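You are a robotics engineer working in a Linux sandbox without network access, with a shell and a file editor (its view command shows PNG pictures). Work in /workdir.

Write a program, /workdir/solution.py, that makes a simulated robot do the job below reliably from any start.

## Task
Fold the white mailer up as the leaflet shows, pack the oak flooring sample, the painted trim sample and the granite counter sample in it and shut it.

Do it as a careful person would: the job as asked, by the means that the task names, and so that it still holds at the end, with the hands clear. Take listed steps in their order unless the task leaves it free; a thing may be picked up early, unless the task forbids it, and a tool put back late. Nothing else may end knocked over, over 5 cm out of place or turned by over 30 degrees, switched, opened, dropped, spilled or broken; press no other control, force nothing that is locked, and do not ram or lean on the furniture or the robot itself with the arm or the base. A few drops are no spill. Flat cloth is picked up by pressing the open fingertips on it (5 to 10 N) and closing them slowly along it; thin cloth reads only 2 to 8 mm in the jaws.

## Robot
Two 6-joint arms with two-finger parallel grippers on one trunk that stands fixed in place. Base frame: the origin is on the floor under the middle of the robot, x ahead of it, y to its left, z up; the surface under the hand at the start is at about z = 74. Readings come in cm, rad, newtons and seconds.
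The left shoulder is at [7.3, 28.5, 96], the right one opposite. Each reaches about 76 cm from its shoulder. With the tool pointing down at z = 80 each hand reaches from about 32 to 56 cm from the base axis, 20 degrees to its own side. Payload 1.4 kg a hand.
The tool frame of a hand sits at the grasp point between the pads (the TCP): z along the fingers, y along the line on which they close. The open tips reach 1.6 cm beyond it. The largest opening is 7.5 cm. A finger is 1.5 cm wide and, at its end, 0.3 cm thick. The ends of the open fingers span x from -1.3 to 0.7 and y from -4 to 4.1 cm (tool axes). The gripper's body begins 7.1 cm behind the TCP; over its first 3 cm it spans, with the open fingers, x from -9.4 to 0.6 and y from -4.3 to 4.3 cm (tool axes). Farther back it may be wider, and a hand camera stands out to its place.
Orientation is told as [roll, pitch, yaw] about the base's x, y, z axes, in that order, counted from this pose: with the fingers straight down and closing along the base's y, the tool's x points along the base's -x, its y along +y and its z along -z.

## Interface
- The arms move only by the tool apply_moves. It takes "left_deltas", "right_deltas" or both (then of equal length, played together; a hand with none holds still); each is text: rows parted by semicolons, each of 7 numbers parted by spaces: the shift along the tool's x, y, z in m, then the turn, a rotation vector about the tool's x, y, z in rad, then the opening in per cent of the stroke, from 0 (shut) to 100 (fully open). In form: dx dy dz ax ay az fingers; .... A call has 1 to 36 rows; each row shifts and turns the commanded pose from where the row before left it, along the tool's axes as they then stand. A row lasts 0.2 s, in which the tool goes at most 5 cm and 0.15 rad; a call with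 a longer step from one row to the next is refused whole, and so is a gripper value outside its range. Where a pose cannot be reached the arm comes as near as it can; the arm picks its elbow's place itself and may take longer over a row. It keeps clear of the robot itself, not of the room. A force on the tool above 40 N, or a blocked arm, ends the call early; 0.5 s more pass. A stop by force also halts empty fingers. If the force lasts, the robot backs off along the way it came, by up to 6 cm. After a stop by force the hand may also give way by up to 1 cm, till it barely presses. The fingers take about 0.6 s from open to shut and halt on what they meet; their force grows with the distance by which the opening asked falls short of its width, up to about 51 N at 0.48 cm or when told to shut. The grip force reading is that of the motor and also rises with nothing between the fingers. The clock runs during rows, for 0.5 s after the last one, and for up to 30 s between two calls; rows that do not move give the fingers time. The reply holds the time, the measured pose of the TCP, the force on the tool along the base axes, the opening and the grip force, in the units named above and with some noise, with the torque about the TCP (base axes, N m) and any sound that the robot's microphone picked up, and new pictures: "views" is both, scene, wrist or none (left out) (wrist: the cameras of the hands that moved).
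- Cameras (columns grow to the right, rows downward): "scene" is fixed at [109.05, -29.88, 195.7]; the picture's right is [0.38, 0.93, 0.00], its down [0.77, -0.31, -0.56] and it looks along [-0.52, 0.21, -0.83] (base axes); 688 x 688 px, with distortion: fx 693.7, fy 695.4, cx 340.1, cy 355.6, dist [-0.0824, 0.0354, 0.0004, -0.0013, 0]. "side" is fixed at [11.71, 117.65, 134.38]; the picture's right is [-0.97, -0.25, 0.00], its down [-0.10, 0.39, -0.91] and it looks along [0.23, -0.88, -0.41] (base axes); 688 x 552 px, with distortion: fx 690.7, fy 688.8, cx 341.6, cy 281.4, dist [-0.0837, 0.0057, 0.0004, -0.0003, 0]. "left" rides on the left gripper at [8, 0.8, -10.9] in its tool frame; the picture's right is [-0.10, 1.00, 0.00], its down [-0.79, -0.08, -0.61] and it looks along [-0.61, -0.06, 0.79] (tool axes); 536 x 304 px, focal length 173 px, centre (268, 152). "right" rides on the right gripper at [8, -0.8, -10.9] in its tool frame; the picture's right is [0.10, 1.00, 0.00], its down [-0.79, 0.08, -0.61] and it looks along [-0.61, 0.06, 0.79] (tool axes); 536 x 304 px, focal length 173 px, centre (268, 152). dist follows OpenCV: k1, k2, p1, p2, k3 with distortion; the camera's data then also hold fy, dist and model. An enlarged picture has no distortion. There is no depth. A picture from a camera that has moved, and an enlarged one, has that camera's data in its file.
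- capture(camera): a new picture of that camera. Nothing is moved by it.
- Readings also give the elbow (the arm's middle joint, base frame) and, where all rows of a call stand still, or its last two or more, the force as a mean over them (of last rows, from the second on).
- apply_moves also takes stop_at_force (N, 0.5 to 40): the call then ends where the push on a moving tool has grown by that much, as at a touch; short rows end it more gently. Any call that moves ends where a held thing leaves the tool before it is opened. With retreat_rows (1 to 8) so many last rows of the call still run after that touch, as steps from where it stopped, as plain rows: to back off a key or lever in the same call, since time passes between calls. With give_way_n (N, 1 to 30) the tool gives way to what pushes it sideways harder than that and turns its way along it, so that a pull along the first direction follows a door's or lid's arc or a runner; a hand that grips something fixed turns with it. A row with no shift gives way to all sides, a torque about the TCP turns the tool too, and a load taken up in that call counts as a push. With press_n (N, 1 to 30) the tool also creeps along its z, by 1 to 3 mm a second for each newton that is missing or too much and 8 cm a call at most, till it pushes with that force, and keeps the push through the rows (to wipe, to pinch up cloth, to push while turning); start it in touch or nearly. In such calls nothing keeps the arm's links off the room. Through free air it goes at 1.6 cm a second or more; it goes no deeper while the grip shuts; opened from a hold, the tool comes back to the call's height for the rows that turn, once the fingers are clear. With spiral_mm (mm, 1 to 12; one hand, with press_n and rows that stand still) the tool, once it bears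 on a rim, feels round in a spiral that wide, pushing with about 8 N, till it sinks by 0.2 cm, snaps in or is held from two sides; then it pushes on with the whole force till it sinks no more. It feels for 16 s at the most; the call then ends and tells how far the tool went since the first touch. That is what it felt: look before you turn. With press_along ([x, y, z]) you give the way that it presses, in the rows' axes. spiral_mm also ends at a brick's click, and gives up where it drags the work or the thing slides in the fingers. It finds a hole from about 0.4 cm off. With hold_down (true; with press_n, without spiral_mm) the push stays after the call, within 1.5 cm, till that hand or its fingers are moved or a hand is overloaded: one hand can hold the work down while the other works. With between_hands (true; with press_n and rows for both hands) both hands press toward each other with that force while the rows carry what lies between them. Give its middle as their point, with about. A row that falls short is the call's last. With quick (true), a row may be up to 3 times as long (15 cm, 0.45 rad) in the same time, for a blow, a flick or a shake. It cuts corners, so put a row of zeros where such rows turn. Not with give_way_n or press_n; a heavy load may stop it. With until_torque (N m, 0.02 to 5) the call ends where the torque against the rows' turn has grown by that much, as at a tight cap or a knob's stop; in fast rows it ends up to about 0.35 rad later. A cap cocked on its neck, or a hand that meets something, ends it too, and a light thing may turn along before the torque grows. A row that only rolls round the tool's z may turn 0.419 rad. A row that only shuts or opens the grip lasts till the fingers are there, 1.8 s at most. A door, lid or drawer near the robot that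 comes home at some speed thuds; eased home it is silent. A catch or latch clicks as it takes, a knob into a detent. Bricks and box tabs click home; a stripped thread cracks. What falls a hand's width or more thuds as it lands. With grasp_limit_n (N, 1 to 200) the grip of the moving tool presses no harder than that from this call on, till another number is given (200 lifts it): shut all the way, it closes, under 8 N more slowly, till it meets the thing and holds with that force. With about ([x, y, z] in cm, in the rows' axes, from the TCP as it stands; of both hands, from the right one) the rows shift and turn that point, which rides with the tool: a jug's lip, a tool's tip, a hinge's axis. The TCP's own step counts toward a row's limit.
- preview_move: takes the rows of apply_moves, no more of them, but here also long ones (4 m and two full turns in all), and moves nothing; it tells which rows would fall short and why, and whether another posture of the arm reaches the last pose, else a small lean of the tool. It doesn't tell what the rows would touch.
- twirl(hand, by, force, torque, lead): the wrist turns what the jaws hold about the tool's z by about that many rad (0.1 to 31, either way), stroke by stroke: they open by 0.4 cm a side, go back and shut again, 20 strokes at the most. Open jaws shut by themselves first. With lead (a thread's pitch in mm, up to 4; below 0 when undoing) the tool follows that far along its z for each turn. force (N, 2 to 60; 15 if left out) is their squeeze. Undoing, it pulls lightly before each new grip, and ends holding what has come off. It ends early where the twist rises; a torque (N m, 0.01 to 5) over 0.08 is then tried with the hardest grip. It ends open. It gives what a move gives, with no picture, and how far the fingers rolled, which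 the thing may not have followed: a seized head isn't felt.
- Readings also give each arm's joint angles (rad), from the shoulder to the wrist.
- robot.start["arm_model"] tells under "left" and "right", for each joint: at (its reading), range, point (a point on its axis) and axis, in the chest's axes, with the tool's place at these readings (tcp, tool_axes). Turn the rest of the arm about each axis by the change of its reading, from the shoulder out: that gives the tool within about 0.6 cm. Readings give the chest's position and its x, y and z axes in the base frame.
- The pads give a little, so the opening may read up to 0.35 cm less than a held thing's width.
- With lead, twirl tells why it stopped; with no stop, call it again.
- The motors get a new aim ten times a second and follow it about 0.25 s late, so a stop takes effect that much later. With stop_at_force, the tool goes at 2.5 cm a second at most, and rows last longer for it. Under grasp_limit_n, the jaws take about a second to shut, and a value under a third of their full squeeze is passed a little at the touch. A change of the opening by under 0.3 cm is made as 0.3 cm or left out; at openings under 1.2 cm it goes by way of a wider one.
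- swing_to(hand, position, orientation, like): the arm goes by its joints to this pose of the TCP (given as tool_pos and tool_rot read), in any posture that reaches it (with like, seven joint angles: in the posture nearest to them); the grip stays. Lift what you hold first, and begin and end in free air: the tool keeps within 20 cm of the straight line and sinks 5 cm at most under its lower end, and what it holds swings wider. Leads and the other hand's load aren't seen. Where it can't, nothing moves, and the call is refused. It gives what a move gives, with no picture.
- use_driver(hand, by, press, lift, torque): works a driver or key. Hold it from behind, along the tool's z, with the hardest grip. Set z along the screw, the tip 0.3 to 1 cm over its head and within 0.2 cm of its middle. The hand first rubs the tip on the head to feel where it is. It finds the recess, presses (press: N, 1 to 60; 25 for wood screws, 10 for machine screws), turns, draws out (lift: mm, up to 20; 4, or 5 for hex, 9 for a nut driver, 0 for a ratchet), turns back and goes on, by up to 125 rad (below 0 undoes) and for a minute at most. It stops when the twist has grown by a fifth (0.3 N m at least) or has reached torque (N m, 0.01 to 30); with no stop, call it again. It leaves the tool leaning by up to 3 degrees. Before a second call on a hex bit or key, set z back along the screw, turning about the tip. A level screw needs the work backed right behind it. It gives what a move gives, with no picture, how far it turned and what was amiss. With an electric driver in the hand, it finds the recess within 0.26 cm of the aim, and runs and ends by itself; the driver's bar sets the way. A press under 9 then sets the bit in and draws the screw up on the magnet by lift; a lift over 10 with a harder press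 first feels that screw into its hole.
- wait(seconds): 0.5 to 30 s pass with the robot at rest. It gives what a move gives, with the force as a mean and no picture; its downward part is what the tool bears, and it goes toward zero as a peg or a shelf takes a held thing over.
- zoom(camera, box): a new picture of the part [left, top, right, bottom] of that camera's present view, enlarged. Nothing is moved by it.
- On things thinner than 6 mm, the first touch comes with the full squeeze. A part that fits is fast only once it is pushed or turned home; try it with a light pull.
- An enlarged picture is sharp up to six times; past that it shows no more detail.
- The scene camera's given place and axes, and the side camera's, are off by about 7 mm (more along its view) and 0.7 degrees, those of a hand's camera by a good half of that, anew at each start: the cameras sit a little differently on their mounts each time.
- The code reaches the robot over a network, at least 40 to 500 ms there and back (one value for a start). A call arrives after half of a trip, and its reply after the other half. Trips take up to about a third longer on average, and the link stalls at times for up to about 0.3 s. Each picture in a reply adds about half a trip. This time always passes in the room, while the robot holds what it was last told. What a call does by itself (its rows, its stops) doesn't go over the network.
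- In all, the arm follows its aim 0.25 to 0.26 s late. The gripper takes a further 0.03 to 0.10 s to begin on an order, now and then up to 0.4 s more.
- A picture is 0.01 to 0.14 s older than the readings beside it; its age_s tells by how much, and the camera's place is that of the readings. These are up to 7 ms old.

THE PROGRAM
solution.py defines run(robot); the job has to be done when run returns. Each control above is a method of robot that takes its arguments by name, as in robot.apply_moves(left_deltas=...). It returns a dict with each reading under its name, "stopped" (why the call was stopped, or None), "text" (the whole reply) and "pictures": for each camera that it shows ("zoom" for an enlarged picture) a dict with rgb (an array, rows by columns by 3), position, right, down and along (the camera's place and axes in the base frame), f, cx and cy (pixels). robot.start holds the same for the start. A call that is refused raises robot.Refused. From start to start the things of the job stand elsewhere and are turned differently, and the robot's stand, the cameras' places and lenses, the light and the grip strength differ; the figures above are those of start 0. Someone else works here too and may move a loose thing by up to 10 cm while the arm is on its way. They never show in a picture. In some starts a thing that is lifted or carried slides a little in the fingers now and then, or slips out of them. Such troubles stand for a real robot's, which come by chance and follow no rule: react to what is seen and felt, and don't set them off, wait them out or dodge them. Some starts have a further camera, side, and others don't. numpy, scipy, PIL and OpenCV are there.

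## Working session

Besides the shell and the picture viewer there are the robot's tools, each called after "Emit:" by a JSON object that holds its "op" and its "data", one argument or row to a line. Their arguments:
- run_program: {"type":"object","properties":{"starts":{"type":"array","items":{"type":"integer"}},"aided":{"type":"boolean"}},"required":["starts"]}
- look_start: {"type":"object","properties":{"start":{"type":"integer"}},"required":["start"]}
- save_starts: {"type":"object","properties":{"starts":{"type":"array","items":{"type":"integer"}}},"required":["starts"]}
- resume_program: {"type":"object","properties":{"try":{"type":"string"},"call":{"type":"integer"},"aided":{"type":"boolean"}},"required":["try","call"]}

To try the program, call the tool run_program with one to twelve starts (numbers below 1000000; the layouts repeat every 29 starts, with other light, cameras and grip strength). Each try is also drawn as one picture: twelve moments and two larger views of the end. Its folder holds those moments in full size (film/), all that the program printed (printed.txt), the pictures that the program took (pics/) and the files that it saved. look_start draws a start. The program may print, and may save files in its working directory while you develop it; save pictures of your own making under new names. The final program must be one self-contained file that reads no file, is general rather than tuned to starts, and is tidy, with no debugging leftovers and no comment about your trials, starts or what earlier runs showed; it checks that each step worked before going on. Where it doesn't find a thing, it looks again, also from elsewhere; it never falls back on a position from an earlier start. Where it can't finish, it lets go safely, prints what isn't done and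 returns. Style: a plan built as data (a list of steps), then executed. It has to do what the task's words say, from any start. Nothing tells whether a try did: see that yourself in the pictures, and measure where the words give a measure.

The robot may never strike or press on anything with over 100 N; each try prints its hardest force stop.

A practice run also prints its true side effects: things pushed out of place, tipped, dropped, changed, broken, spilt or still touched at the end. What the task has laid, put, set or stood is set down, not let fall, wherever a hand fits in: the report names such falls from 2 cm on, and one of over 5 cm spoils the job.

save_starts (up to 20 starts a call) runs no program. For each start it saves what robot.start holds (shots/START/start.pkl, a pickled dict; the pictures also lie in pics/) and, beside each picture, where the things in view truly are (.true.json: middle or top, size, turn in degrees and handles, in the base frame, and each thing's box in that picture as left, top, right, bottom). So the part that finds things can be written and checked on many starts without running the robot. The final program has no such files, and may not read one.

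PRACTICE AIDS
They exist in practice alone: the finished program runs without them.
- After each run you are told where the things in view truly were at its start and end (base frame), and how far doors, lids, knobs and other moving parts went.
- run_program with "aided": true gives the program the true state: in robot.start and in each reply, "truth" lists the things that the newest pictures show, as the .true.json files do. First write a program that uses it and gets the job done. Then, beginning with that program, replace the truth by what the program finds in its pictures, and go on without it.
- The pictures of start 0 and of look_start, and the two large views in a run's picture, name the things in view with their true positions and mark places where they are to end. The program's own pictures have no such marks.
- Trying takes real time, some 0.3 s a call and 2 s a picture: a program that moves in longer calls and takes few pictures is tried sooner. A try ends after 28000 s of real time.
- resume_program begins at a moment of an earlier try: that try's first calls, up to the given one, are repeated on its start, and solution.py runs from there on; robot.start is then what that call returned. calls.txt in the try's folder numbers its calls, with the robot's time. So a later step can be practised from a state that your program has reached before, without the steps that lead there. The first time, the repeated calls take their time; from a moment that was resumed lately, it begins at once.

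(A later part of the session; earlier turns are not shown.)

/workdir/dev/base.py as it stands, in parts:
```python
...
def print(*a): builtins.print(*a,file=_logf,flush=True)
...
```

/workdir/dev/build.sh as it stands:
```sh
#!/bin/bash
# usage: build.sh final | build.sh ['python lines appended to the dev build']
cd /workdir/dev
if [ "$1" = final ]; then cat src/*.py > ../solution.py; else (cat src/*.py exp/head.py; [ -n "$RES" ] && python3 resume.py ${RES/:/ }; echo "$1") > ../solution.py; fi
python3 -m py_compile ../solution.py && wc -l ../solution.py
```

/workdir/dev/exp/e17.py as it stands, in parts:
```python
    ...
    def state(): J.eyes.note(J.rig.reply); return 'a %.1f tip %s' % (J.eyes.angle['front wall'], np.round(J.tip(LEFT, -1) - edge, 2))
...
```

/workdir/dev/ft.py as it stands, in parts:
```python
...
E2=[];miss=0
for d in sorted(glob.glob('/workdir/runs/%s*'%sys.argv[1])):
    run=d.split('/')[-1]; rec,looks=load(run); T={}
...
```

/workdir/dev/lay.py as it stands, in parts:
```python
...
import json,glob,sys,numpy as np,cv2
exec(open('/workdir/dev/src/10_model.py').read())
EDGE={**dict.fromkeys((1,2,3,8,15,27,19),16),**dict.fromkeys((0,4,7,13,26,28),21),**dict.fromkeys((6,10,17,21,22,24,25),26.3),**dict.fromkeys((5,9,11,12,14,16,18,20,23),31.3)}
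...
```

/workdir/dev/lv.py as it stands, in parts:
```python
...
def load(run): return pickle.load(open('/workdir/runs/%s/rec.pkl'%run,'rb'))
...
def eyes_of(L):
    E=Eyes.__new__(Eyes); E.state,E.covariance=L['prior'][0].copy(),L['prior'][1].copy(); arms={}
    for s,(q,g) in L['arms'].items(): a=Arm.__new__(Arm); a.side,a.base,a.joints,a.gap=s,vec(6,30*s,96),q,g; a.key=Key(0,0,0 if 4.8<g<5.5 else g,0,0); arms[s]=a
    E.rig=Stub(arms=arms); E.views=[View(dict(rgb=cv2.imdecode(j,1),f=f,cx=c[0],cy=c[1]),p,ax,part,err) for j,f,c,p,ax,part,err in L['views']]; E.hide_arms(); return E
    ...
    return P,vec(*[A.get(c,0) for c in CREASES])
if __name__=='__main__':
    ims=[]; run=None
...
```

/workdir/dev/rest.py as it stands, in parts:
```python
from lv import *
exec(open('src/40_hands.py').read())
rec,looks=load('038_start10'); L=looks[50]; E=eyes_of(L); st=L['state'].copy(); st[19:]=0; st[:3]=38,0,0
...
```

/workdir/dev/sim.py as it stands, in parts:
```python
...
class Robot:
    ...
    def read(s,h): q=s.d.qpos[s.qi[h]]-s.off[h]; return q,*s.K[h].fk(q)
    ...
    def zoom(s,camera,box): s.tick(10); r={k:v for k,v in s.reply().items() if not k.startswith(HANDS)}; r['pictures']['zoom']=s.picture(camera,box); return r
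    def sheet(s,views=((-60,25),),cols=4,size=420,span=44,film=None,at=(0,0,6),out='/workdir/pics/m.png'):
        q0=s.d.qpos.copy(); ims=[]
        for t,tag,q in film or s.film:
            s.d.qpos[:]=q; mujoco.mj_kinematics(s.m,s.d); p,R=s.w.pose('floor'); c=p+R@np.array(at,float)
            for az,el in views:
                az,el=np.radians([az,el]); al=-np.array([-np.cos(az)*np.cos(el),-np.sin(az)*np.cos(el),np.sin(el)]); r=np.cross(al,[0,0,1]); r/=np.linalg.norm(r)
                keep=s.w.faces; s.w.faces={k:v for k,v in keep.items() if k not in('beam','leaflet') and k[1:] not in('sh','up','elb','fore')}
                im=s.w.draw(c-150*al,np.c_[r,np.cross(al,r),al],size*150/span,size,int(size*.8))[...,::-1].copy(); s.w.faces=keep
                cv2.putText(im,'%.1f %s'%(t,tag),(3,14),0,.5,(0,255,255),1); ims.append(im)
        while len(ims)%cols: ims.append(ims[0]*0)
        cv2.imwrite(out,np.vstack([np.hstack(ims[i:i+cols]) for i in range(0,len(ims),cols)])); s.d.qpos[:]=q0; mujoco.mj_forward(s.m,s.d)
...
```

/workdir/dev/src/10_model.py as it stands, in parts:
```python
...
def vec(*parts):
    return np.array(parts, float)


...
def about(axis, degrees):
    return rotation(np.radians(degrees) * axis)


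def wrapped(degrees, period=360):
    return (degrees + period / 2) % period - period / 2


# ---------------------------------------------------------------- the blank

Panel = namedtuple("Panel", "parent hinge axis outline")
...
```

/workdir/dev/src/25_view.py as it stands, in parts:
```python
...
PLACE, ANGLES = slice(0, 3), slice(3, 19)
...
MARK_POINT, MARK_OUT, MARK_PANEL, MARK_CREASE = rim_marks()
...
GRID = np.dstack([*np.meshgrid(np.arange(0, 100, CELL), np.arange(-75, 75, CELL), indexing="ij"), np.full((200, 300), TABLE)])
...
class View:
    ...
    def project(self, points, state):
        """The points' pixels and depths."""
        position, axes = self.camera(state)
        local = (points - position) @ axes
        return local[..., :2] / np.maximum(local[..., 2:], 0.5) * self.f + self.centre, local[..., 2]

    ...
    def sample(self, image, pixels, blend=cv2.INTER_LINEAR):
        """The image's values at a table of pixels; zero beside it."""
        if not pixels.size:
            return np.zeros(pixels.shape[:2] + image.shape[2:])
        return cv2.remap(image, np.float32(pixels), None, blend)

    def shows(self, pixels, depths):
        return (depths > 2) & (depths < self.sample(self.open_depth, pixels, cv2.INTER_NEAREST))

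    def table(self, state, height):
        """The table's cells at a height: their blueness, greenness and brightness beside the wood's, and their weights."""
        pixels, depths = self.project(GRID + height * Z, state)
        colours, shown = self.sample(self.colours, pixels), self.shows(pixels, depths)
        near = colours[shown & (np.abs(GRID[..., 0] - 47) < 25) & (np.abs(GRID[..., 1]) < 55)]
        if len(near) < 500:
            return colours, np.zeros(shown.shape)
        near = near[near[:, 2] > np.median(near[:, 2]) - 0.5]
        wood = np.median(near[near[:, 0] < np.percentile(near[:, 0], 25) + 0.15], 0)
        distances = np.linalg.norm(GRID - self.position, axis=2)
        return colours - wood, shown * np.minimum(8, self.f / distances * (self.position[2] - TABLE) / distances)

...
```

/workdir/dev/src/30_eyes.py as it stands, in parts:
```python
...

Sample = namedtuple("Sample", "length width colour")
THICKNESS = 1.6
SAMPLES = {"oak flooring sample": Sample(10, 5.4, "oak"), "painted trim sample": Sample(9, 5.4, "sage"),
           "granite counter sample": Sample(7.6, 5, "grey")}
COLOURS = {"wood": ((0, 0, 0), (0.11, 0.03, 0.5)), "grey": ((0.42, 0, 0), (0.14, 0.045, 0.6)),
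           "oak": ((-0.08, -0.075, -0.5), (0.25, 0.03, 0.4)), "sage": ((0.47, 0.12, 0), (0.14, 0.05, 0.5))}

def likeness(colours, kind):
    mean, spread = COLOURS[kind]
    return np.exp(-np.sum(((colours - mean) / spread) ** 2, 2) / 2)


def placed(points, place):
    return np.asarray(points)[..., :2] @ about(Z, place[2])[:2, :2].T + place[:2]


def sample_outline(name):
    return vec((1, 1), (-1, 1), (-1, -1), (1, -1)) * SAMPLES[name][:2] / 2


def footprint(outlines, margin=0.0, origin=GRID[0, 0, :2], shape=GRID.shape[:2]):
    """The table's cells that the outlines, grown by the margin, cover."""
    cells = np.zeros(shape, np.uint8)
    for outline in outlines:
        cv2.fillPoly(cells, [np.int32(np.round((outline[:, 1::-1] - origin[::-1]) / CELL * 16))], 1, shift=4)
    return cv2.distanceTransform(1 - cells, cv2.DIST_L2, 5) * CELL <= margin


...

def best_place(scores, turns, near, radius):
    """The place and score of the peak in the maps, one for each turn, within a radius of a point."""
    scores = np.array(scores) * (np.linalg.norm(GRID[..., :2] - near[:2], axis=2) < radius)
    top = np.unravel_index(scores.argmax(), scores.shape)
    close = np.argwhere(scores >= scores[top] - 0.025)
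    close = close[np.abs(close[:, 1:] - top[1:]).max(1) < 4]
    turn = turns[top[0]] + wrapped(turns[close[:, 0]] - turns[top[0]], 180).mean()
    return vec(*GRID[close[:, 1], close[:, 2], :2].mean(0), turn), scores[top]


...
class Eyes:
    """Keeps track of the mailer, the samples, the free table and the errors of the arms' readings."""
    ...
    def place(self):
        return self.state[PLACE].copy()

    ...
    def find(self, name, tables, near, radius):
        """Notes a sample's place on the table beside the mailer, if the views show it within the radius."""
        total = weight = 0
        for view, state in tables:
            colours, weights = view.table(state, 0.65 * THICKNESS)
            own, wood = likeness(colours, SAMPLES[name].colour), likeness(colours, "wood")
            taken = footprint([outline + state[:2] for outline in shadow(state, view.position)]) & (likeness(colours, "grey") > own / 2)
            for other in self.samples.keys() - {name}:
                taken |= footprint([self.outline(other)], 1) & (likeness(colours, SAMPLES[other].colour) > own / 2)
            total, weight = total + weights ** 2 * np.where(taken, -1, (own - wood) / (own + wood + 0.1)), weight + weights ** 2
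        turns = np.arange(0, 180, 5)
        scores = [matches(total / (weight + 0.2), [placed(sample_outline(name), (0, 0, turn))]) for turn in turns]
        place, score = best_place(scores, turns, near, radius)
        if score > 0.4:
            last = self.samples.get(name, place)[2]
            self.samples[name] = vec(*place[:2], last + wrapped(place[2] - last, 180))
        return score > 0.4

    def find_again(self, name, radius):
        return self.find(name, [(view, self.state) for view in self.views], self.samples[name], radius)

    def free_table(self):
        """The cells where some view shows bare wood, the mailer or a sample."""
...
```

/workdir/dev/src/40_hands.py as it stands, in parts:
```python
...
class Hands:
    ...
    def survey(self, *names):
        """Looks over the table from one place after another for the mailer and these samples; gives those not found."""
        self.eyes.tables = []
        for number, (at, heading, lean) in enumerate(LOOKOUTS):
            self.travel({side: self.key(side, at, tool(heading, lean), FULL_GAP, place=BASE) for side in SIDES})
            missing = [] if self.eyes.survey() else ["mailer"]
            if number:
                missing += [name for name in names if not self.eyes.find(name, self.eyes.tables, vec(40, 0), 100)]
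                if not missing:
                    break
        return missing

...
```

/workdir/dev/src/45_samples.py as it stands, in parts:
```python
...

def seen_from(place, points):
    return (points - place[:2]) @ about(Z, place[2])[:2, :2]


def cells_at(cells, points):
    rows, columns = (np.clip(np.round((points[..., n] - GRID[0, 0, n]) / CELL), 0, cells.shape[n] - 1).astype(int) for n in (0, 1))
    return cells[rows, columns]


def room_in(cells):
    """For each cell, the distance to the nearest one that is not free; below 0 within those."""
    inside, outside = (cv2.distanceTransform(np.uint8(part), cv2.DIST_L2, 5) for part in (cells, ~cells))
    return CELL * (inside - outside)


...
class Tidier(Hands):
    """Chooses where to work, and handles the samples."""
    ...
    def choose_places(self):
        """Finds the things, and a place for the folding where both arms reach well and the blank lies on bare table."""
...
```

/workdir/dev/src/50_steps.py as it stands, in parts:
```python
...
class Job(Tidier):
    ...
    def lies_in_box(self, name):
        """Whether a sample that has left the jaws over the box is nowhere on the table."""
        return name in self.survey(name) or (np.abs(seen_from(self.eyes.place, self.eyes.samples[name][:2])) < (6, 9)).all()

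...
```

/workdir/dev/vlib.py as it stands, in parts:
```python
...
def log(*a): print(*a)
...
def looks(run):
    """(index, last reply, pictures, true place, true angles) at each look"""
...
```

```bash
cd /workdir/dev; cat vlib.py | head -20; cat > fs2.py <<'EOF'
"""scores of true and false peaks in the first surveys"""
from lv import *
import multiprocessing as mp
G=globals()
def one(d):
    run=d.split('/')[-1]; rec,looks=load(run); T={}
    for _,_,r in rec[:10]:
        for t in r.get('truth') or []:
            if 'sample' in t['name'] and 'goal' not in t['name']: T[t['name']]=vec(*t['centre'])
    tables=[]; out=[]
    for i,L in enumerate(looks[:2]):
        E=eyes_of(L); E.state=L['state']; tables+=[(v,L['state']) for v in E.views]
    E.samples={}
    for name in SAMPLES:
        got={}
        def bp(scores,turns,near,radius):
            S=np.array(scores).max(0); dist=np.linalg.norm(GRID[...,:2]-T[name][:2],axis=2)
            F=np.where(dist>7,S,-1); j=np.unravel_index(F.argmax(),F.shape); got['t']=(S[dist<3].max(),F.max(),GRID[j][:2]); return BP(scores,turns,near,radius)
        g=Eyes.find.__globals__; BP=g['best_place']; g['best_place']=bp
        if name in T: E.find(name,tables,vec(40,0),100); out.append('%s %.2f / %.2f %s'%(name[:3],*got['t']))
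        g['best_place']=BP
    return run+' cam %s  '%np.round(E.views[2].position)+' | '.join(out)
if __name__=='__main__':
    with mp.Pool(4) as p:
        for l in p.imap(one,[d for a in sys.argv[1:] for d in sorted(glob.glob('/workdir/runs/%s*'%a))]): print(l)
EOF
./build.sh >/dev/null; nproc; time python3 fs2.py 039 040 043
```

```text
import sys,os,time,glob,pickle,json; sys.path.insert(0,'/workdir/dev')
def log(*a): print(*a)
exec(''.join(open('/workdir/dev/src/'+f).read() for f in('10_model.py','20_arm.py','25_view.py','30_eyes.py','40_hands.py','45_samples.py')))
np.set_printoptions(suppress=True,precision=2,linewidth=200)
def looks(run):
    """(index, last reply, pictures, true place, true angles) at each look"""
    rec=pickle.load(open('/workdir/runs/%s/rec.pkl'%run,'rb')); A={n:0. for n in CREASES}; out=[]; last=None; P={}
    st='/workdir/runs/%s/states.pkl'%run
    if not rec[0][3] and os.path.exists(st): S=pickle.load(open(st,'rb')); A.update(S[min(S)][2])
    Zs=sorted(glob.glob('/workdir/runs/%s/pics/*_zoom.json'%run)); nz=sum(n=='zoom' for n,*_ in rec); Zs=Zs[len(Zs)-nz:]
    for i,(n,kw,r,pics) in enumerate(rec):
        if 't' in r: last=r; P={}
        for t in r.get('truth') or []:
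            m=t['name']
            if m=='white mailer': tilt=t.get('tilt') or 0; place=vec(*t['centre'][:2],wrapped(t['yaw']+90))
            elif 'now' in t and m.startswith('white mailer'): A[m[13:].replace('lid wing','wing').replace('tuck flap','tuck')]=t['now']
        for c,p in pics.items(): P[c]={**p,'rgb':cv2.imdecode(p['rgb'],1)}
        if n=='zoom':
            f=Zs.pop(0); P['zoom']={k:np.array(v) if isinstance(v,list) else v for k,v in json.load(open(f)).items()}; P['zoom']['rgb']=cv2.imread(f[:-4]+'png')[...,::-1].copy()
            if 'left' in P and 'right' in P: out.append((i,last,P,place,dict(A)))
2
039_start1 cam [ 93. -44. 152.]  oak 0.58 / 0.36 [94. 20.] | pai 0.69 / 0.36 [ 31.5 -36.5] | gra 0.67 / 0.41 [14.  16.5]
039_start12 cam [ 25.  51. 172.]  oak 0.57 / 0.35 [ 67.  -20.5] | pai 0.69 / 0.36 [ 54.5 -43.5] | gra 0.69 / 0.45 [51.5 34.5]
039_start15 cam [ 30.  79. 149.]  oak 0.49 / 0.32 [ 26.5 -33. ] | pai 0.63 / 0.36 [ 26. -33.] | gra 0.72 / 0.38 [66.  45.5]
039_start16 cam [ -0. 141. 182.]  oak 0.62 / 0.35 [ 67.5 -23. ] | pai 0.69 / 0.37 [ 67.5 -23.5] | gra 0.63 / 0.40 [79.  47.5]
039_start18 cam [ 23.  55. 164.]  oak 0.58 / 0.33 [ 60.5 -42.5] | pai 0.67 / 0.38 [ 48. -50.] | gra 0.69 / 0.41 [81. 39.]
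039_start2 cam [ 84. -33. 168.]  oak 0.62 / 0.40 [95.  10.5] | pai 0.74 / 0.37 [ 47. -44.] | gra 0.77 / 0.44 [ 67.5 -45. ]
039_start20 cam [ 29.  81. 154.]  oak 0.62 / 0.37 [ 50. -25.] | pai 0.70 / 0.37 [ 49.5 -25.5] | gra 0.70 / 0.42 [78.5 53.5]
039_start21 cam [ 14. 112. 154.]  oak 0.64 / 0.37 [ 51. -38.] | pai 0.69 / 0.37 [ 51.5 -37.5] | gra 0.72 / 0.46 [ 23.5 -45. ]
039_start23 cam [ 35.  76. 150.]  oak 0.62 / 0.37 [ 54.  -39.5] | pai 0.66 / 0.36 [ 54.5 -40. ] | gra 0.68 / 0.41 [77.5 44.5]
039_start5 cam [ -9. 106. 154.]  oak 0.59 / 0.34 [ 56.5 -31.5] | pai 0.66 / 0.39 [ 39.5 -33.5] | gra 0.70 / 0.44 [ 27.  -19.5]
039_start8 cam [ 80. -38. 168.]  oak 0.54 / 0.40 [94.  20.5] | pai 0.70 / 0.36 [ 26.5 -28.5] | gra 0.72 / 0.42 [ 67.5 -30.5]
039_start9 cam [  2. 106. 168.]  oak 0.67 / 0.35 [ 65.5 -35.5] | pai 0.66 / 0.41 [ 65.5 -35.5] | gra 0.67 / 0.43 [77.5 51.5]
040_start11 cam [ 33. 108. 166.]  oak 0.63 / 0.33 [ 72.5 -24. ] | pai 0.62 / 0.39 [ 46. -35.] | gra 0.73 / 0.41 [81. 43.]
040_start12 cam [ 25.  51. 172.]  oak 0.56 / 0.36 [ 67.  -20.5] | pai 0.70 / 0.36 [ 54.5 -43.5] | gra 0.68 / 0.45 [51.5 34.5]
040_start13 cam [-17. 104. 154.]  oak 0.50 / 0.35 [ 47.5 -38. ] | pai 0.71 / 0.32 [ 30.  -36.5] | gra 0.71 / 0.42 [59. 48.]
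040_start17 cam [ 25.  52. 172.]  oak 0.53 / 0.35 [ 55.5 -27.5] | pai 0.69 / 0.42 [ 55.5 -27.5] | gra 0.76 / 0.41 [73. 45.]
040_start2 cam [ 84. -33. 168.]  oak 0.61 / 0.40 [95.  10.5] | pai 0.74 / 0.37 [ 47. -44.] | gra 0.77 / 0.44 [ 67. -45.]
040_start20 cam [ 29.  81. 154.]  oak 0.62 / 0.37 [ 49.5 -25. ] | pai 0.70 / 0.37 [ 49.5 -25.5] | gra 0.71 / 0.43 [80. 55.]
040_start22 cam [ 34.  91. 138.]  oak 0.63 / 0.33 [ 52.5 -20. ] | pai 0.67 / 0.39 [ 39.5 -25.5] | gra 0.73 / 0.41 [70.  53.5]
040_start26 cam [ -3. 107. 163.]  oak 0.62 / 0.38 [ 49. -20.] | pai 0.69 / 0.41 [ 49.5 -20. ] | gra 0.72 / 0.42 [ 18.5 -23.5]
040_start4 cam [ -1. 103. 153.]  oak 0.51 / 0.33 [ 50.  -45.5] | pai 0.67 / 0.33 [ 27.5 -42. ] | gra 0.69 / 0.34 [60.  39.5]
040_start6 cam [ 36.  72. 157.]  oak 0.62 / 0.34 [ 53. -38.] | pai 0.70 / 0.40 [ 32.5 -34. ] | gra 0.74 / 0.42 [77. 44.]
040_start7 cam [ 22.  78. 146.]  oak 0.62 / 0.34 [ 50. -33.] | pai 0.70 / 0.39 [ 33.5 -37. ] | gra 0.74 / 0.40 [70.5 45. ]
040_start8 cam [ 80. -38. 168.]  oak 0.53 / 0.40 [94.  20.5] | pai 0.70 / 0.36 [ 26.5 -28.5] | gra 0.31 / 0.51 [ 25.  -29.5]
043_start12 cam [ 25.  51. 172.]  oak 0.56 / 0.35 [ 67.  -20.5] | pai 0.70 / 0.36 [ 54.5 -43.5] | gra 0.68 / 0.45 [51.5 34.5]
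043_start19 cam [ 67.  36. 167.]  oak 0.62 / 0.30 [ 39.5 -55.5] | pai 0.67 / 0.26 [ 16.  -65.5] | gra 0.22 / 0.39 [ 44.5 -71.5]
043_start20 cam [ 29.  81. 154.]  oak 0.62 / 0.37 [ 49.5 -25. ] | pai 0.70 / 0.37 [ 49.5 -25.5] | gra 0.71 / 0.43 [78.5 53.5]
043_start22 cam [ 34.  91. 138.]  oak 0.63 / 0.34 [ 39.5 -25.5] | pai 0.67 / 0.39 [ 39.5 -25.5] | gra 0.73 / 0.41 [70.  53.5]
043_start24 cam [ 10.  87. 141.]  oak 0.65 / 0.31 [ 38. -31.] | pai 0.62 / 0.39 [ 38.  -31.5] | gra 0.73 / 0.36 [ 23.5 -43. ]
043_start27 cam [ 26.  87. 147.]  oak 0.63 / 0.35 [ 49.5 -36.5] | pai 0.70 / 0.39 [ 51.5 -17. ] | gra 0.71 / 0.41 [67.  54.5]
043_start29 cam [ 91. -19. 167.]  oak 0.62 / 0.40 [98.   8.5] | pai 0.74 / 0.37 [ 29.  -39.5] | gra 0.71 / 0.44 [ 71.5 -49.5]
043_start30 cam [ 26.  79. 155.]  oak 0.57 / 0.35 [ 31.5 -36.5] | pai 0.65 / 0.37 [ 31.5 -36.5] | gra 0.70 / 0.34 [65.  50.5]
043_start32 cam [  0.  77. 147.]  oak 0.64 / 0.39 [ 47. -21.] | pai 0.71 / 0.40 [ 47.5 -21. ] | gra 0.72 / 0.42 [62.5 48.5]
043_start34 cam [  9.  57. 165.]  oak 0.62 / 0.33 [ 57. -31.] | pai 0.67 / 0.37 [ 40. -33.] | gra 0.72 / 0.42 [ 27. -19.]
043_start39 cam [ 19. 104. 159.]  oak 0.64 / 0.36 [ 47. -46.] | pai 0.69 / 0.37 [ 47. -46.] | gra 0.72 / 0.44 [87. 38.]
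043_start57 cam [ -30. -195.  198.]  oak 0.56 / 0.37 [ 55. -32.] | pai 0.70 / 0.40 [ 55. -32.] | gra 0.72 / 0.40 [ 72. -42.]
real	0m18.227s
user	0m31.543s
sys	0m1.520s
```

```bash
cd /workdir/dev; cat > fs3.py <<'EOF'
"""scores in local finds"""
from lv import *
import multiprocessing as mp
def one(d):
    run=d.split('/')[-1]; rec,looks=load(run); T={}; out=[]; lines=open(d+'/log.txt').read().split('\n')
    for i,L in enumerate(looks):
        if not L['tag'].startswith('find_sample'): continue
        for _,_,r in rec[:L['call']+1]:
            for t in r.get('truth') or []:
                if 'sample' in t['name'] and 'goal' not in t['name']: T[t['name']]=vec(*t['centre'],t['yaw'])
        k=[n for n,l in enumerate(lines) if l.startswith('  L%d '%i)][0]
        if 'find ' not in lines[k+1]: continue
        name=[n for n in SAMPLES if n[:5] in lines[k+1]][0]
        E=eyes_of(L); E.state=L['state']; E.samples={n:p[[0,1,3]] for n,p in T.items() if abs(p[2]-74.8)<.3}
        if name not in E.samples: continue
        got={}; tr=T[name]
        def bp(scores,turns,near,radius):
            S=np.array(scores).max(0); dist=np.linalg.norm(GRID[...,:2]-tr[:2],axis=2)
            got['t']=(S[dist<3].max(),S[(dist>7)&(dist<20)].max()); return BP(scores,turns,near,radius)
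        g=Eyes.find.__globals__; BP=g['best_place']; g['best_place']=bp; E.find_again(name,13); g['best_place']=BP
        out.append((name[:3],*got['t'],run,i))
    return out
if __name__=='__main__':
    with mp.Pool(2) as p: R=sum(p.map(one,[d for a in sys.argv[1:] for d in sorted(glob.glob('/workdir/runs/%s*'%a))]),[])
    for n in('oak','pai','gra'):
        r=[x for x in R if x[0]==n]; print(n,len(r),'true',[('%.2f'%x[1],x[3][:],x[4]) for x in sorted(r,key=lambda x:x[1])[:6]],'med %.2f'%np.median([x[1] for x in r])); print('   false',[('%.2f'%x[2],x[3][:],x[4]) for x in sorted(r,key=lambda x:-x[2])[:5]])
EOF
time python3 fs3.py 039 040 043
```

```text
oak 59 true [('0.46', '039_start15', 59), ('0.47', '040_start13', 2), ('0.47', '040_start13', 3), ('0.48', '040_start13', 47), ('0.50', '040_start17', 43), ('0.51', '040_start8', 52)] med 0.60
   false [('0.29', '039_start1', 4), ('0.27', '043_start39', 2), ('0.26', '043_start19', 7), ('0.25', '039_start18', 2), ('0.25', '039_start9', 49)]
pai 80 true [('0.56', '039_start23', 45), ('0.57', '040_start7', 47), ('0.59', '039_start9', 51), ('0.59', '043_start39', 48), ('0.61', '039_start18', 49), ('0.61', '039_start16', 45)] med 0.68
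   false [('0.34', '043_start27', 50), ('0.33', '039_start18', 49), ('0.33', '040_start2', 5), ('0.32', '039_start2', 5), ('0.32', '040_start2', 4)]
gra 72 true [('0.21', '043_start19', 3), ('0.58', '039_start8', 4), ('0.58', '039_start9', 53), ('0.59', '039_start15', 2), ('0.60', '043_start30', 2), ('0.60', '043_start30', 55)] med 0.68
   false [('0.44', '040_start26', 3), ('0.41', '043_start32', 55), ('0.41', '043_start27', 3), ('0.41', '040_start13', 51), ('0.40', '043_start32', 53)]
real	0m30.480s
user	0m50.184s
sys	0m0.851s
```

```bash
cd /workdir/dev; cat > fs4.py <<'EOF'
from lv import *
import multiprocessing as mp
def one(d):
    run=d.split('/')[-1]; rec,looks=load(run); T={}
    for _,_,r in rec[:10]:
        for t in r.get('truth') or []:
            if 'sample' in t['name'] and 'goal' not in t['name']: T[t['name']]=vec(*t['centre'][:2],t['yaw'])
    name='oak flooring sample'; L=looks[1]; E=eyes_of(L); out=[]
    o=placed(sample_outline(name)*.8,T[name]); body=footprint([o]); ring=footprint([o],4)&~footprint([o],2.5)
    for v in E.views:
        c,w=v.table(L['state'],1.3); m=body&(w>.5)
        if m.sum()>40:
            cc=c[m]; cc=cc[cc[:,2]<np.median(cc[:,2])+.1]; rr=c[ring&(w>.5)]
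            out.append('%s w%.1f ring %s'%(np.median(cc,0),np.median(w[m]),np.median(rr,0)))
    return run+' '+' | '.join(out)
if __name__=='__main__':
    with mp.Pool(2) as p:
        for l in p.imap(one,[d for a in sys.argv[1:] for d in sorted(glob.glob('/workdir/runs/%s'%a))]): print(l)
EOF
python3 fs4.py 039_start15 039_start1 039_start9 040_start13 040_start4 040_start17 040_start8 043_start2[2479] 043_start57 043_start32
```

```text
039_start15 [-0.11 -0.08 -0.78] w3.5 ring [-0.02 -0.01 -0.11] | [-0.12 -0.07 -0.74] w1.6 ring [ 0.01 -0.   -0.05] | [-0.02 -0.08 -0.7 ] w5.8 ring [-0.04 -0.01 -0.21]
039_start1 [-0.19 -0.07 -0.61] w1.9 ring [-0.02  0.   -0.01] | [-0.31 -0.06 -0.69] w3.1 ring [-0.03  0.   -0.01]
039_start9 [-0.16 -0.07 -0.56] w2.1 ring [0.04 0.   0.04] | [ 0.   -0.07 -0.44] w1.1 ring [0.04 0.   0.04] | [ 0.06 -0.07 -0.48] w5.3 ring [ 0.03 -0.    0.01]
040_start13 [-0.02 -0.07 -0.67] w3.8 ring [-0.04 -0.01 -0.18] | [-0.15 -0.06 -0.71] w1.8 ring [-0.05 -0.   -0.2 ] | [-0.03 -0.07 -0.65] w4.1 ring [-0.06 -0.02 -0.18]
040_start4 [-0.04 -0.07 -0.7 ] w4.0 ring [-0.02 -0.01 -0.14] | [-0.14 -0.07 -0.77] w2.0 ring [-0.03 -0.   -0.13] | [ 0.01 -0.08 -0.68] w4.7 ring [-0.02 -0.01 -0.11]
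040_start17 [-0.12 -0.06 -0.66] w3.4 ring [-0.02 -0.01 -0.07] | [-0.15 -0.06 -0.66] w1.7 ring [-0.01 -0.   -0.06] | [ 0.04 -0.06 -0.54] w5.8 ring [-0.02 -0.01 -0.16]
040_start8 [-0.21 -0.06 -0.91] w3.0 ring [ 0.01  0.   -0.12] | [-0.3  -0.05 -0.9 ] w2.8 ring [ 0.02 -0.   -0.12]
043_start22 [-0.14 -0.06 -0.57] w2.5 ring [0.02 0.   0.09] | [ 0.07 -0.07 -0.47] w1.3 ring [0.03 0.   0.08] | [-0.08 -0.08 -0.54] w5.7 ring [ 0.04 -0.    0.03]
043_start24 [-0.15 -0.06 -0.51] w1.2 ring [0.02 0.   0.1 ] | [-0.08 -0.09 -0.58] w4.2 ring [0.02 0.   0.07]
043_start27 [-0.17 -0.06 -0.63] w2.4 ring [0.03 0.01 0.08] | [-0.03 -0.06 -0.53] w1.3 ring [0.04 0.   0.06] | [ 0.11 -0.06 -0.42] w6.6 ring [0.03 0.   0.04]
043_start29 [-0.14 -0.07 -0.62] w3.0 ring [ 0.01  0.   -0.03] | [ 0.05 -0.08 -0.36] w1.6 ring [0.01 0.   0.07] | [-0.29 -0.06 -0.65] w3.8 ring [ 0.   -0.   -0.04]
043_start57 [-0.05 -0.07 -0.55] w3.4 ring [ 0.02 -0.   -0.01] | [ 0.01 -0.05 -0.41] w1.7 ring [0.02 0.01 0.05] | [ 0.16 -0.05 -0.33] w2.3 ring [ 0.01 -0.   -0.06]
043_start32 [-0.12 -0.08 -0.64] w3.2 ring [-0.    0.   -0.06] | [ 0.08 -0.09 -0.46] w1.6 ring [-0.01  0.   -0.02] | [ 0.04 -0.09 -0.47] w4.7 ring [-0.02  0.   -0.02]
```

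```bash
cd /workdir/dev; cat > fs5.py <<'EOF'
from lv import *
import multiprocessing as mp
name='oak flooring sample'
SETS=[((-.08,-.075,-.5),(.25,.03,.4)),((-.08,-.07,-.62),(.25,.03,.3)),((-.08,-.07,-.62),(.25,.025,.3)),((-.08,-.075,-.65),(.25,.028,.28)),((-.06,-.07,-.62),(.22,.024,.25)),((-.08,-.07,-.7),(.3,.03,.3))]
def one(d):
    run=d.split('/')[-1]; rec,looks=load(run); T={}; out=[]; lines=open(d+'/log.txt').read().split('\n'); tables=[]
    for i,L in enumerate(looks):
        k=[n for n,l in enumerate(lines) if l.startswith('  L%d '%i)][0]
        if not(i<2 or L['tag'].startswith('find_sample') and 'find oak' in lines[k+1]): continue
        for _,_,r in rec[:L['call']+1]:
            for t in r.get('truth') or []:
                if 'sample' in t['name'] and 'goal' not in t['name']: T[t['name']]=vec(*t['centre'],t['yaw'])
        E=eyes_of(L); E.state=L['state']; E.samples={n:p[[0,1,3]] for n,p in T.items() if abs(p[2]-74.8)<.3 and i>1}; tr=T[name]
        tables=(tables if i==1 else [])+[(v,L['state']) for v in E.views]
        if i==0: continue
        row=[]
        for P in SETS:
            def bp(scores,turns,near,radius):
                S=np.array(scores).max(0); dist=np.linalg.norm(GRID[...,:2]-tr[:2],axis=2); b=BP(scores,turns,near,radius)
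                row.append((S[dist<3].max(),S[(dist>7)&(dist<(20 if i>1 else 200))].max(),np.linalg.norm(b[0][:2]-tr[:2]))); return b
            g=Eyes.find.__globals__; BP=g['best_place']; g['best_place']=bp; g['COLOURS']['oak']=P; E.find(name,tables,tr,13); g['best_place']=BP
        out.append(row)
    return out
if __name__=='__main__':
    with mp.Pool(2) as p: R=np.array(sum(p.map(one,[d for a in sys.argv[1:] for d in sorted(glob.glob('/workdir/runs/%s*'%a))]),[]))
    for j,P in enumerate(SETS): print(P,'true',np.sort(R[:,j,0])[:5],'med %.2f'%np.median(R[:,j,0]),'false',np.sort(R[:,j,1])[-4:],'err %.2f %.2f'%(R[:,j,2].mean(),R[:,j,2].max()))
EOF
time python3 fs5.py 039 040 043
```

```text
((-0.08, -0.075, -0.5), (0.25, 0.03, 0.4)) true [0.46 0.47 0.47 0.48 0.49] med 0.61 false [0.4 0.4 0.4 0.4] err 0.81 2.01
((-0.08, -0.07, -0.62), (0.25, 0.03, 0.3)) true [0.45 0.46 0.46 0.47 0.48] med 0.60 false [0.39 0.39 0.41 0.41] err 0.82 1.93
((-0.08, -0.07, -0.62), (0.25, 0.025, 0.3)) true [0.49 0.49 0.49 0.5  0.51] med 0.63 false [0.39 0.4  0.41 0.41] err 0.82 2.07
((-0.08, -0.075, -0.65), (0.25, 0.028, 0.28)) true [0.48 0.48 0.49 0.49 0.49] med 0.62 false [0.39 0.39 0.4  0.4 ] err 0.82 2.10
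((-0.06, -0.07, -0.62), (0.22, 0.024, 0.25)) true [0.47 0.48 0.48 0.49 0.5 ] med 0.61 false [0.38 0.39 0.4  0.4 ] err 0.82 2.07
((-0.08, -0.07, -0.7), (0.3, 0.03, 0.3)) true [0.47 0.48 0.48 0.48 0.49] med 0.61 false [0.39 0.39 0.4  0.41] err 0.83 2.03
real	1m9.156s
user	2m2.063s
sys	0m1.233s
```

```bash
cd /workdir/dev; python3 - <<'EOF'
def sub(f,a,b,n=1):
    s=open(f).read(); assert s.count(a)==n,(f,a,s.count(a)); open(f,'w').write(s.replace(a,b))
sub('src/30_eyes.py','''Sample = namedtuple("Sample", "length width colour")
''','''Sample = namedtuple("Sample", "length width colour least_match")
''')
sub('src/30_eyes.py','''SAMPLES = {"oak flooring sample": Sample(10, 5.4, "oak"), "painted trim sample": Sample(9, 5.4, "sage"),
           "granite counter sample": Sample(7.6, 5, "grey")}''','''SAMPLES = {"oak flooring sample": Sample(10, 5.4, "oak", 0.4), "painted trim sample": Sample(9, 5.4, "sage", 0.46),
           "granite counter sample": Sample(7.6, 5, "grey", 0.5)}''')
sub('src/30_eyes.py','"oak": ((-0.08, -0.075, -0.5), (0.25, 0.03, 0.4))','"oak": ((-0.08, -0.07, -0.6), (0.25, 0.025, 0.32))')
sub('src/30_eyes.py','''        if score > 0.4:
            last = self.samples.get(name, place)[2]
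            self.samples[name] = vec(*place[:2], last + wrapped(place[2] - last, 180))
        return score > 0.4
''','''        if score < SAMPLES[name].least_match:
            return False
        last = self.samples.get(name, place)[2]
        self.samples[name] = vec(*place[:2], last + wrapped(place[2] - last, 180))
        return True
''')
sub('src/40_hands.py','vec(40, 0), 100)','vec(20, 0), 72)')
EOF
cat > fm.py <<'EOF'
from lv import *
ims=[]
for run in sys.argv[1:]:
    rec,looks=load(run); tables=[]
    for L in looks[:2]:
        E=eyes_of(L); E.state=L['state']; tables+=[(v,L['state']) for v in E.views]
    E.samples={}; E.tables=tables
    for n in SAMPLES: E.find(n,tables,vec(20,0),72)
    F=E.free_table(); row=[np.dstack([F*255]*3).astype(np.uint8)]
    for v,s in [tables[k] for k in (0,1,2,3)]:
        px,d=v.project(GRID,s); row.append((v.sample(v.rgb,px)*v.shows(px,d)[...,None]).astype(np.uint8))
    ims.append(np.hstack([r[::-1,::-1] for r in row]))
cv2.imwrite('/workdir/pics/m.png',np.vstack(ims)[...,::-1])
EOF
python3 fm.py 043_start19 043_start29 043_start12 043_start57
```

```text
(no output)
```

View /workdir/pics/m.png

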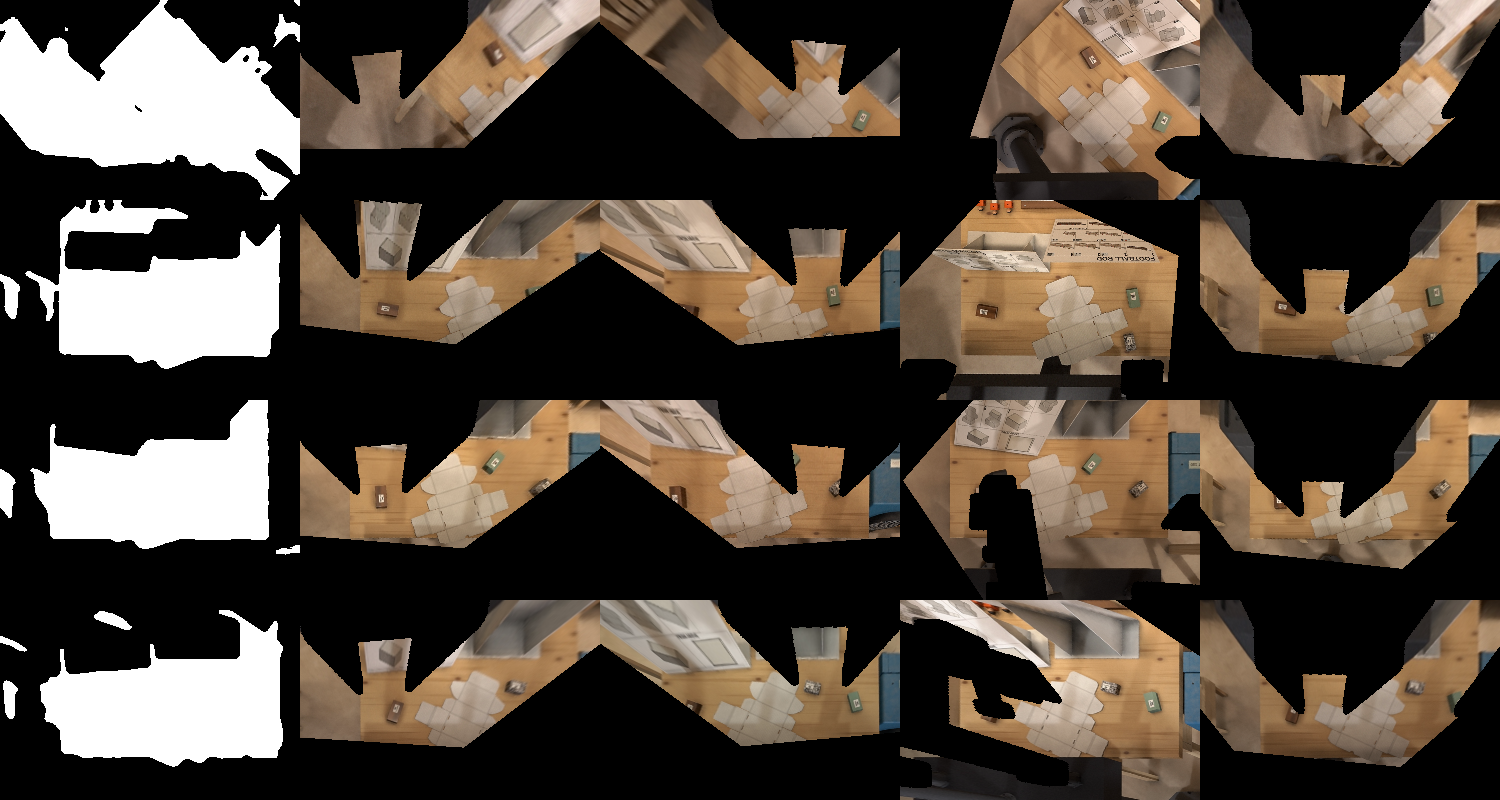

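```bash
cd /workdir/dev; python3 - <<'EOF'
def sub(f,a,b,n=1):
    s=open(f).read(); assert s.count(a)==n,(f,a,s.count(a)); open(f,'w').write(s.replace(a,b))
sub('src/45_samples.py','''def seen_from(place, points):
    return (points - place[:2]) @ about(Z, place[2])[:2, :2]


''','')
sub('src/30_eyes.py','''def placed(points, place):
    return np.asarray(points)[..., :2] @ about(Z, place[2])[:2, :2].T + place[:2]


''','')
sub('src/10_model.py','''# ---------------------------------------------------------------- the blank
''','''def placed(points, place):
    """Where points of a thing lie on the table when it is at a place (x, y, heading)."""
    return np.asarray(points)[..., :2] @ about(Z, place[2])[:2, :2].T + place[:2]


def seen_from(place, points):
    return (points[..., :2] - place[:2]) @ about(Z, place[2])[:2, :2]


# ---------------------------------------------------------------- the blank
''')
sub('src/25_view.py','''        near = colours[shown & (np.abs(GRID[..., 0] - 47) < 25) & (np.abs(GRID[..., 1]) < 55)]
''','''        near = colours[shown & (np.abs(seen_from(state[PLACE], GRID) - (11, 0)) < (23, 55)).all(2)]
''')
sub('src/50_steps.py','self.eyes.samples[name][:2])) < (6, 9))','self.eyes.samples[name])) < (6, 9))')
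EOF
python3 fm.py 043_start19 043_start29 043_start12 043_start57; python3 fs2.py 039 040 043 | awk '{print $1,$(NF-20),$(NF-18)}' | head -0; python3 fs2.py 039 040 043 | python3 -c "
import sys,re
L=[(l.split()[0],re.findall(r'(\w{3}) ([\d.]+) / ([\d.]+)',l)) for l in sys.stdin]
for k in range(3): print(L[0][1][k][0],sorted((x[1][k][1],x[0]) for x in L)[:4],sorted((x[1][k][2],x[0]) for x in L)[-3:])"; python3 fs3.py 039 040 043
cat > wp.py <<'EOF'
from lv import *
for d in [d for a in sys.argv[1:] for d in sorted(glob.glob('/workdir/runs/%s*'%a))]:
    run=d.split('/')[-1]; rec,looks=load(run); tables=[]
    for L in looks[:2]:
        E=eyes_of(L); E.state=L['state']; tables+=[(v,L['state']) for v in E.views]
    E.samples={}; E.tables=tables
    for n in SAMPLES: E.find(n,tables,vec(20,0),72)
    J=Tidier.__new__(Tidier); J.eyes=E; J.locate=lambda *a:0
    try: J.choose_places()
    except Trouble as e: print(run,e)
    room=room_in(J.table); r=cells_at(room,placed(MARK_POINT[MARK_POINT[:,0]>-7],J.work))
    print(run[:3]+run[9:],J.work,re.findall(r'work (\[.*?\])',open(d+'/log.txt').read())[0],'%.1f'%r.min(),end=' | ')
EOF
python3 wp.py 039 040 043
```

```text
oak [('0.33', '040_start13'), ('0.51', '039_start15'), ('0.52', '040_start4'), ('0.54', '040_start17')] [('0.40', '040_start2'), ('0.41', '039_start8'), ('0.41', '040_start8')]
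pai [('0.62', '040_start11'), ('0.62', '043_start24'), ('0.64', '039_start15'), ('0.65', '040_start13')] [('0.40', '043_start57'), ('0.41', '039_start9'), ('0.41', '040_start17')]
gra [('0.23', '043_start19'), ('0.31', '040_start8'), ('0.63', '039_start16'), ('0.66', '039_start9')] [('0.48', '040_start12'), ('0.48', '043_start12'), ('0.51', '040_start8')]
oak 59 true [('0.38', '040_start13', 3), ('0.39', '040_start13', 2), ('0.48', '039_start15', 59), ('0.49', '040_start13', 47), ('0.51', '040_start17', 43), ('0.52', '040_start8', 52)] med 0.63
   false [('0.30', '039_start1', 4), ('0.27', '043_start39', 2), ('0.27', '043_start19', 6), ('0.26', '043_start19', 7), ('0.26', '039_start18', 2)]
pai 80 true [('0.56', '039_start23', 45), ('0.57', '040_start7', 47), ('0.59', '039_start9', 51), ('0.59', '043_start39', 48), ('0.60', '039_start18', 49), ('0.61', '039_start21', 2)] med 0.68
   false [('0.34', '043_start27', 50), ('0.33', '040_start2', 5), ('0.32', '039_start18', 49), ('0.32', '039_start2', 5), ('0.32', '040_start2', 4)]
gra 72 true [('0.23', '043_start19', 3), ('0.58', '039_start9', 53), ('0.60', '043_start30', 55), ('0.60', '043_start30', 3), ('0.60', '043_start29', 3), ('0.60', '039_start8', 4)] med 0.68
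   false [('0.45', '040_start26', 3), ('0.41', '043_start32', 55), ('0.41', '043_start27', 3), ('0.41', '039_start15', 3), ('0.40', '040_start13', 51)]
0391 [35.  0.  0.] [35.  0.  0.] 1.0 | 03912 [37.  0.  0.] [37.  0.  0.] 0.5 | 03915 [35. -3.  0.] [35. -3.  0.] 1.0 | 03916 [38.  0.  0.] [37.5  0.   0. ] 0.5 | 03918 [38.  0.  0.] [38.  0.  0.] 0.5 | 0392 [34.5 -9.   0. ] [34.5 -9.   0. ] 1.0 | 03920 [38.  1.  0.] [38.  0.  0.] 0.5 | 03921 [36.5  0.   0. ] [36.5  0.   0. ] 3.5 | 03923 [38.  0.  0.] [38.  0.  0.] 0.5 | 0395 [37.  0.  0.] [37.  0.  0.] 0.5 | 0398 [35.  0.  0.] [35.  0.  0.] 1.0 | 0399 [36.5  0.   0. ] [36.5  0.   0. ] 1.0 | 04011 [37.5  0.   0. ] [37.5  0.   0. ] 0.5 | 04012 [37.  0.  0.] [37.  0.  0.] 0.5 | 04013 [36.5  0.   0. ] [36.5  0.   0. ] 1.1 | 04017 [36.5  0.   0. ] [36.5  0.   0. ] 3.3 | 0402 [34.5 -9.   0. ] [34.5 -9.   0. ] 1.0 | 04020 [38.  0.  0.] [38.  0.  0.] 0.7 | 04022 [36.5  0.   0. ] [36.5  0.   0. ] 4.0 | 04026 [36.5  0.   0. ] [36.5  0.   0. ] 4.0 | 0404 [ 35. -14.   0.] [ 35. -14.   0.] 0.5 | 0406 [36.5  0.   0. ] [36.5  0.   0. ] 4.0 | 0407 [36.5  0.   0. ] [36.5  0.   0. ] 1.0 | 0408 [35.5  0.   0. ] [35.5  0.   0. ] 1.0 | 04312 [37.  0.  0.] [37.  0.  0.] 0.5 | 04319 [ 41. -14.  -8.] [36.5  0.   0. ] -8.1 | 04320 [38.  1.  0.] [38.  0.  0.] 0.5 | 04322 [36.5  0.   0. ] [36.5  0.   0. ] 4.0 | 04324 [36.5  0.   0. ] [36.5  0.   0. ] 1.0 | 04327 [36.5  0.   0. ] [36.5  0.   0. ] 4.5 | 04329 [36.5 -8.   0. ] [36.5 -8.   0. ] 1.0 | 04330 [35.5  0.   0. ] [35.5  0.   0. ] 1.0 | 04332 [34.5  0.   0. ] [34.5  0.   0. ] 1.0 | 04334 [37.5  0.   0. ] [37.5  0.   0. ] 0.5 | 04339 [36.5  0.   0. ] [36.5  0.   0. ] 4.0 | 04357 [35.5  0.   0. ] [35.5  0.   0. ] 0.5 | 
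```

View /workdir/pics/m.png

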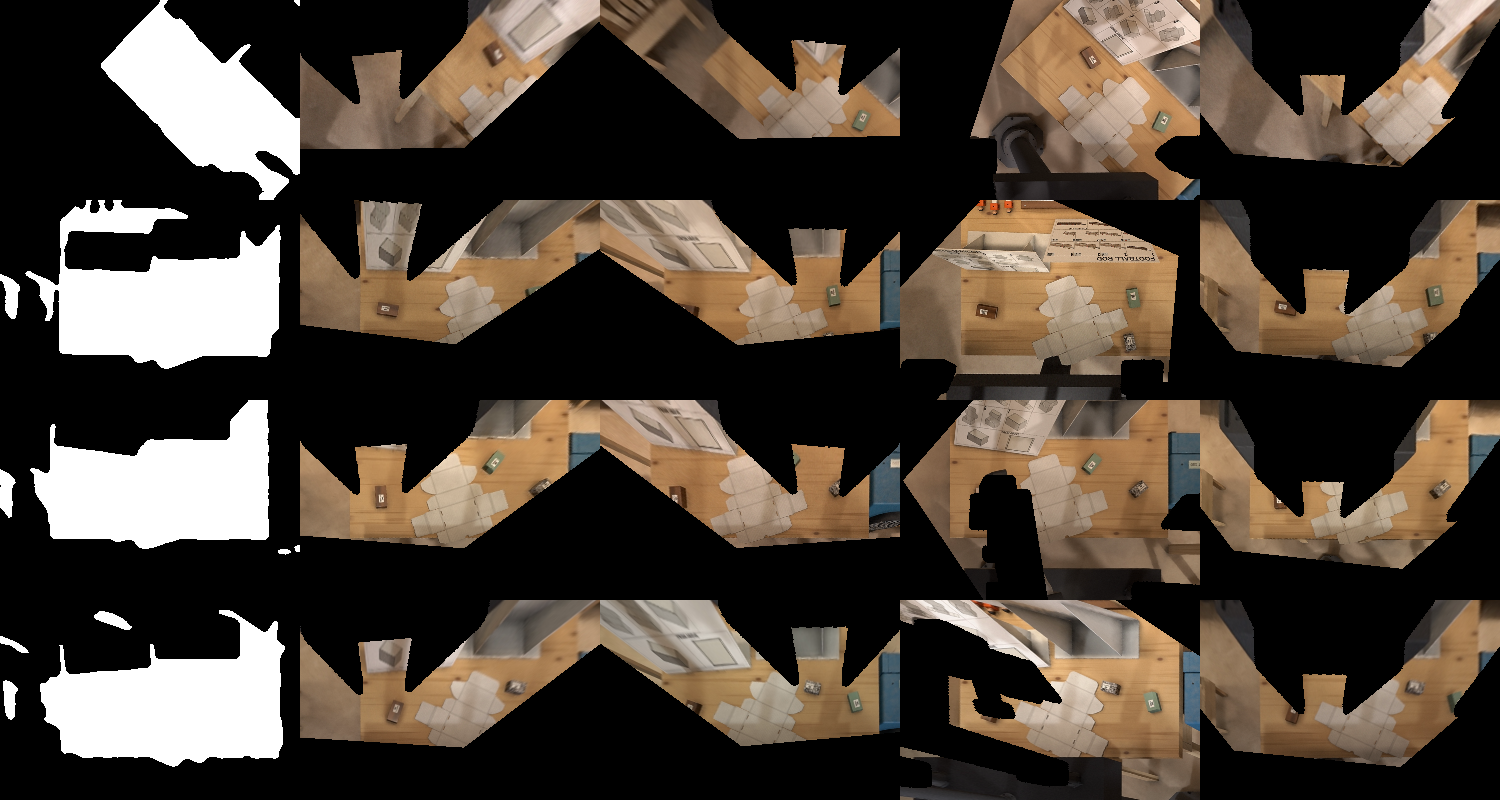

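```bash
cd /workdir/dev; python3 fs4.py 040_start13 039_start15 040_start4; python3 - <<'EOF'
import sys; sys.argv=['x']
from lv import *
ims=[]
for run,i in(('040_start13',1),('040_start13',2),('039_start15',1)):
    rec,looks=load(run); L=looks[i]; E=eyes_of(L); s=L['state']; row=[];row2=[]
    for v in E.views:
        px,d=v.project(GRID+1.04*Z,s); row.append((v.sample(v.rgb,px)*v.shows(px,d)[...,None]).astype(np.uint8)[::-1,::-1])
        c,w=v.table(s,1.04); own,wood=likeness(c,'oak'),likeness(c,'wood'); row2.append((np.dstack([own,wood,0*own])*255*(w>0)[...,None]).astype(np.uint8)[::-1,::-1])
    ims.append(np.hstack([r[20:170,:] for r in row])); ims.append(np.hstack([r[20:170] for r in row2]))
cv2.imwrite('/workdir/pics/m.png',cv2.resize(np.vstack(ims),None,fx=1.4,fy=1.2)[...,::-1])
EOF
```

```text
040_start13 [-0.01 -0.06 -0.65] w3.8 ring [-0.04 -0.   -0.16] | [-0.13 -0.06 -0.66] w1.8 ring [-0.03 -0.   -0.15] | [-0.38 -0.07 -0.79] w4.1 ring [-0.41 -0.01 -0.31]
039_start15 [-0.11 -0.08 -0.77] w3.5 ring [-0.02 -0.01 -0.1 ] | [-0.11 -0.07 -0.71] w1.6 ring [ 0.02 -0.   -0.02] | [-0.02 -0.08 -0.7 ] w5.8 ring [-0.04 -0.01 -0.22]
040_start4 [-0.04 -0.07 -0.7 ] w4.0 ring [-0.02 -0.01 -0.14] | [-0.15 -0.07 -0.79] w2.0 ring [-0.03 -0.   -0.15] | [ 0.   -0.08 -0.7 ] w4.7 ring [-0.03 -0.01 -0.12]
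```

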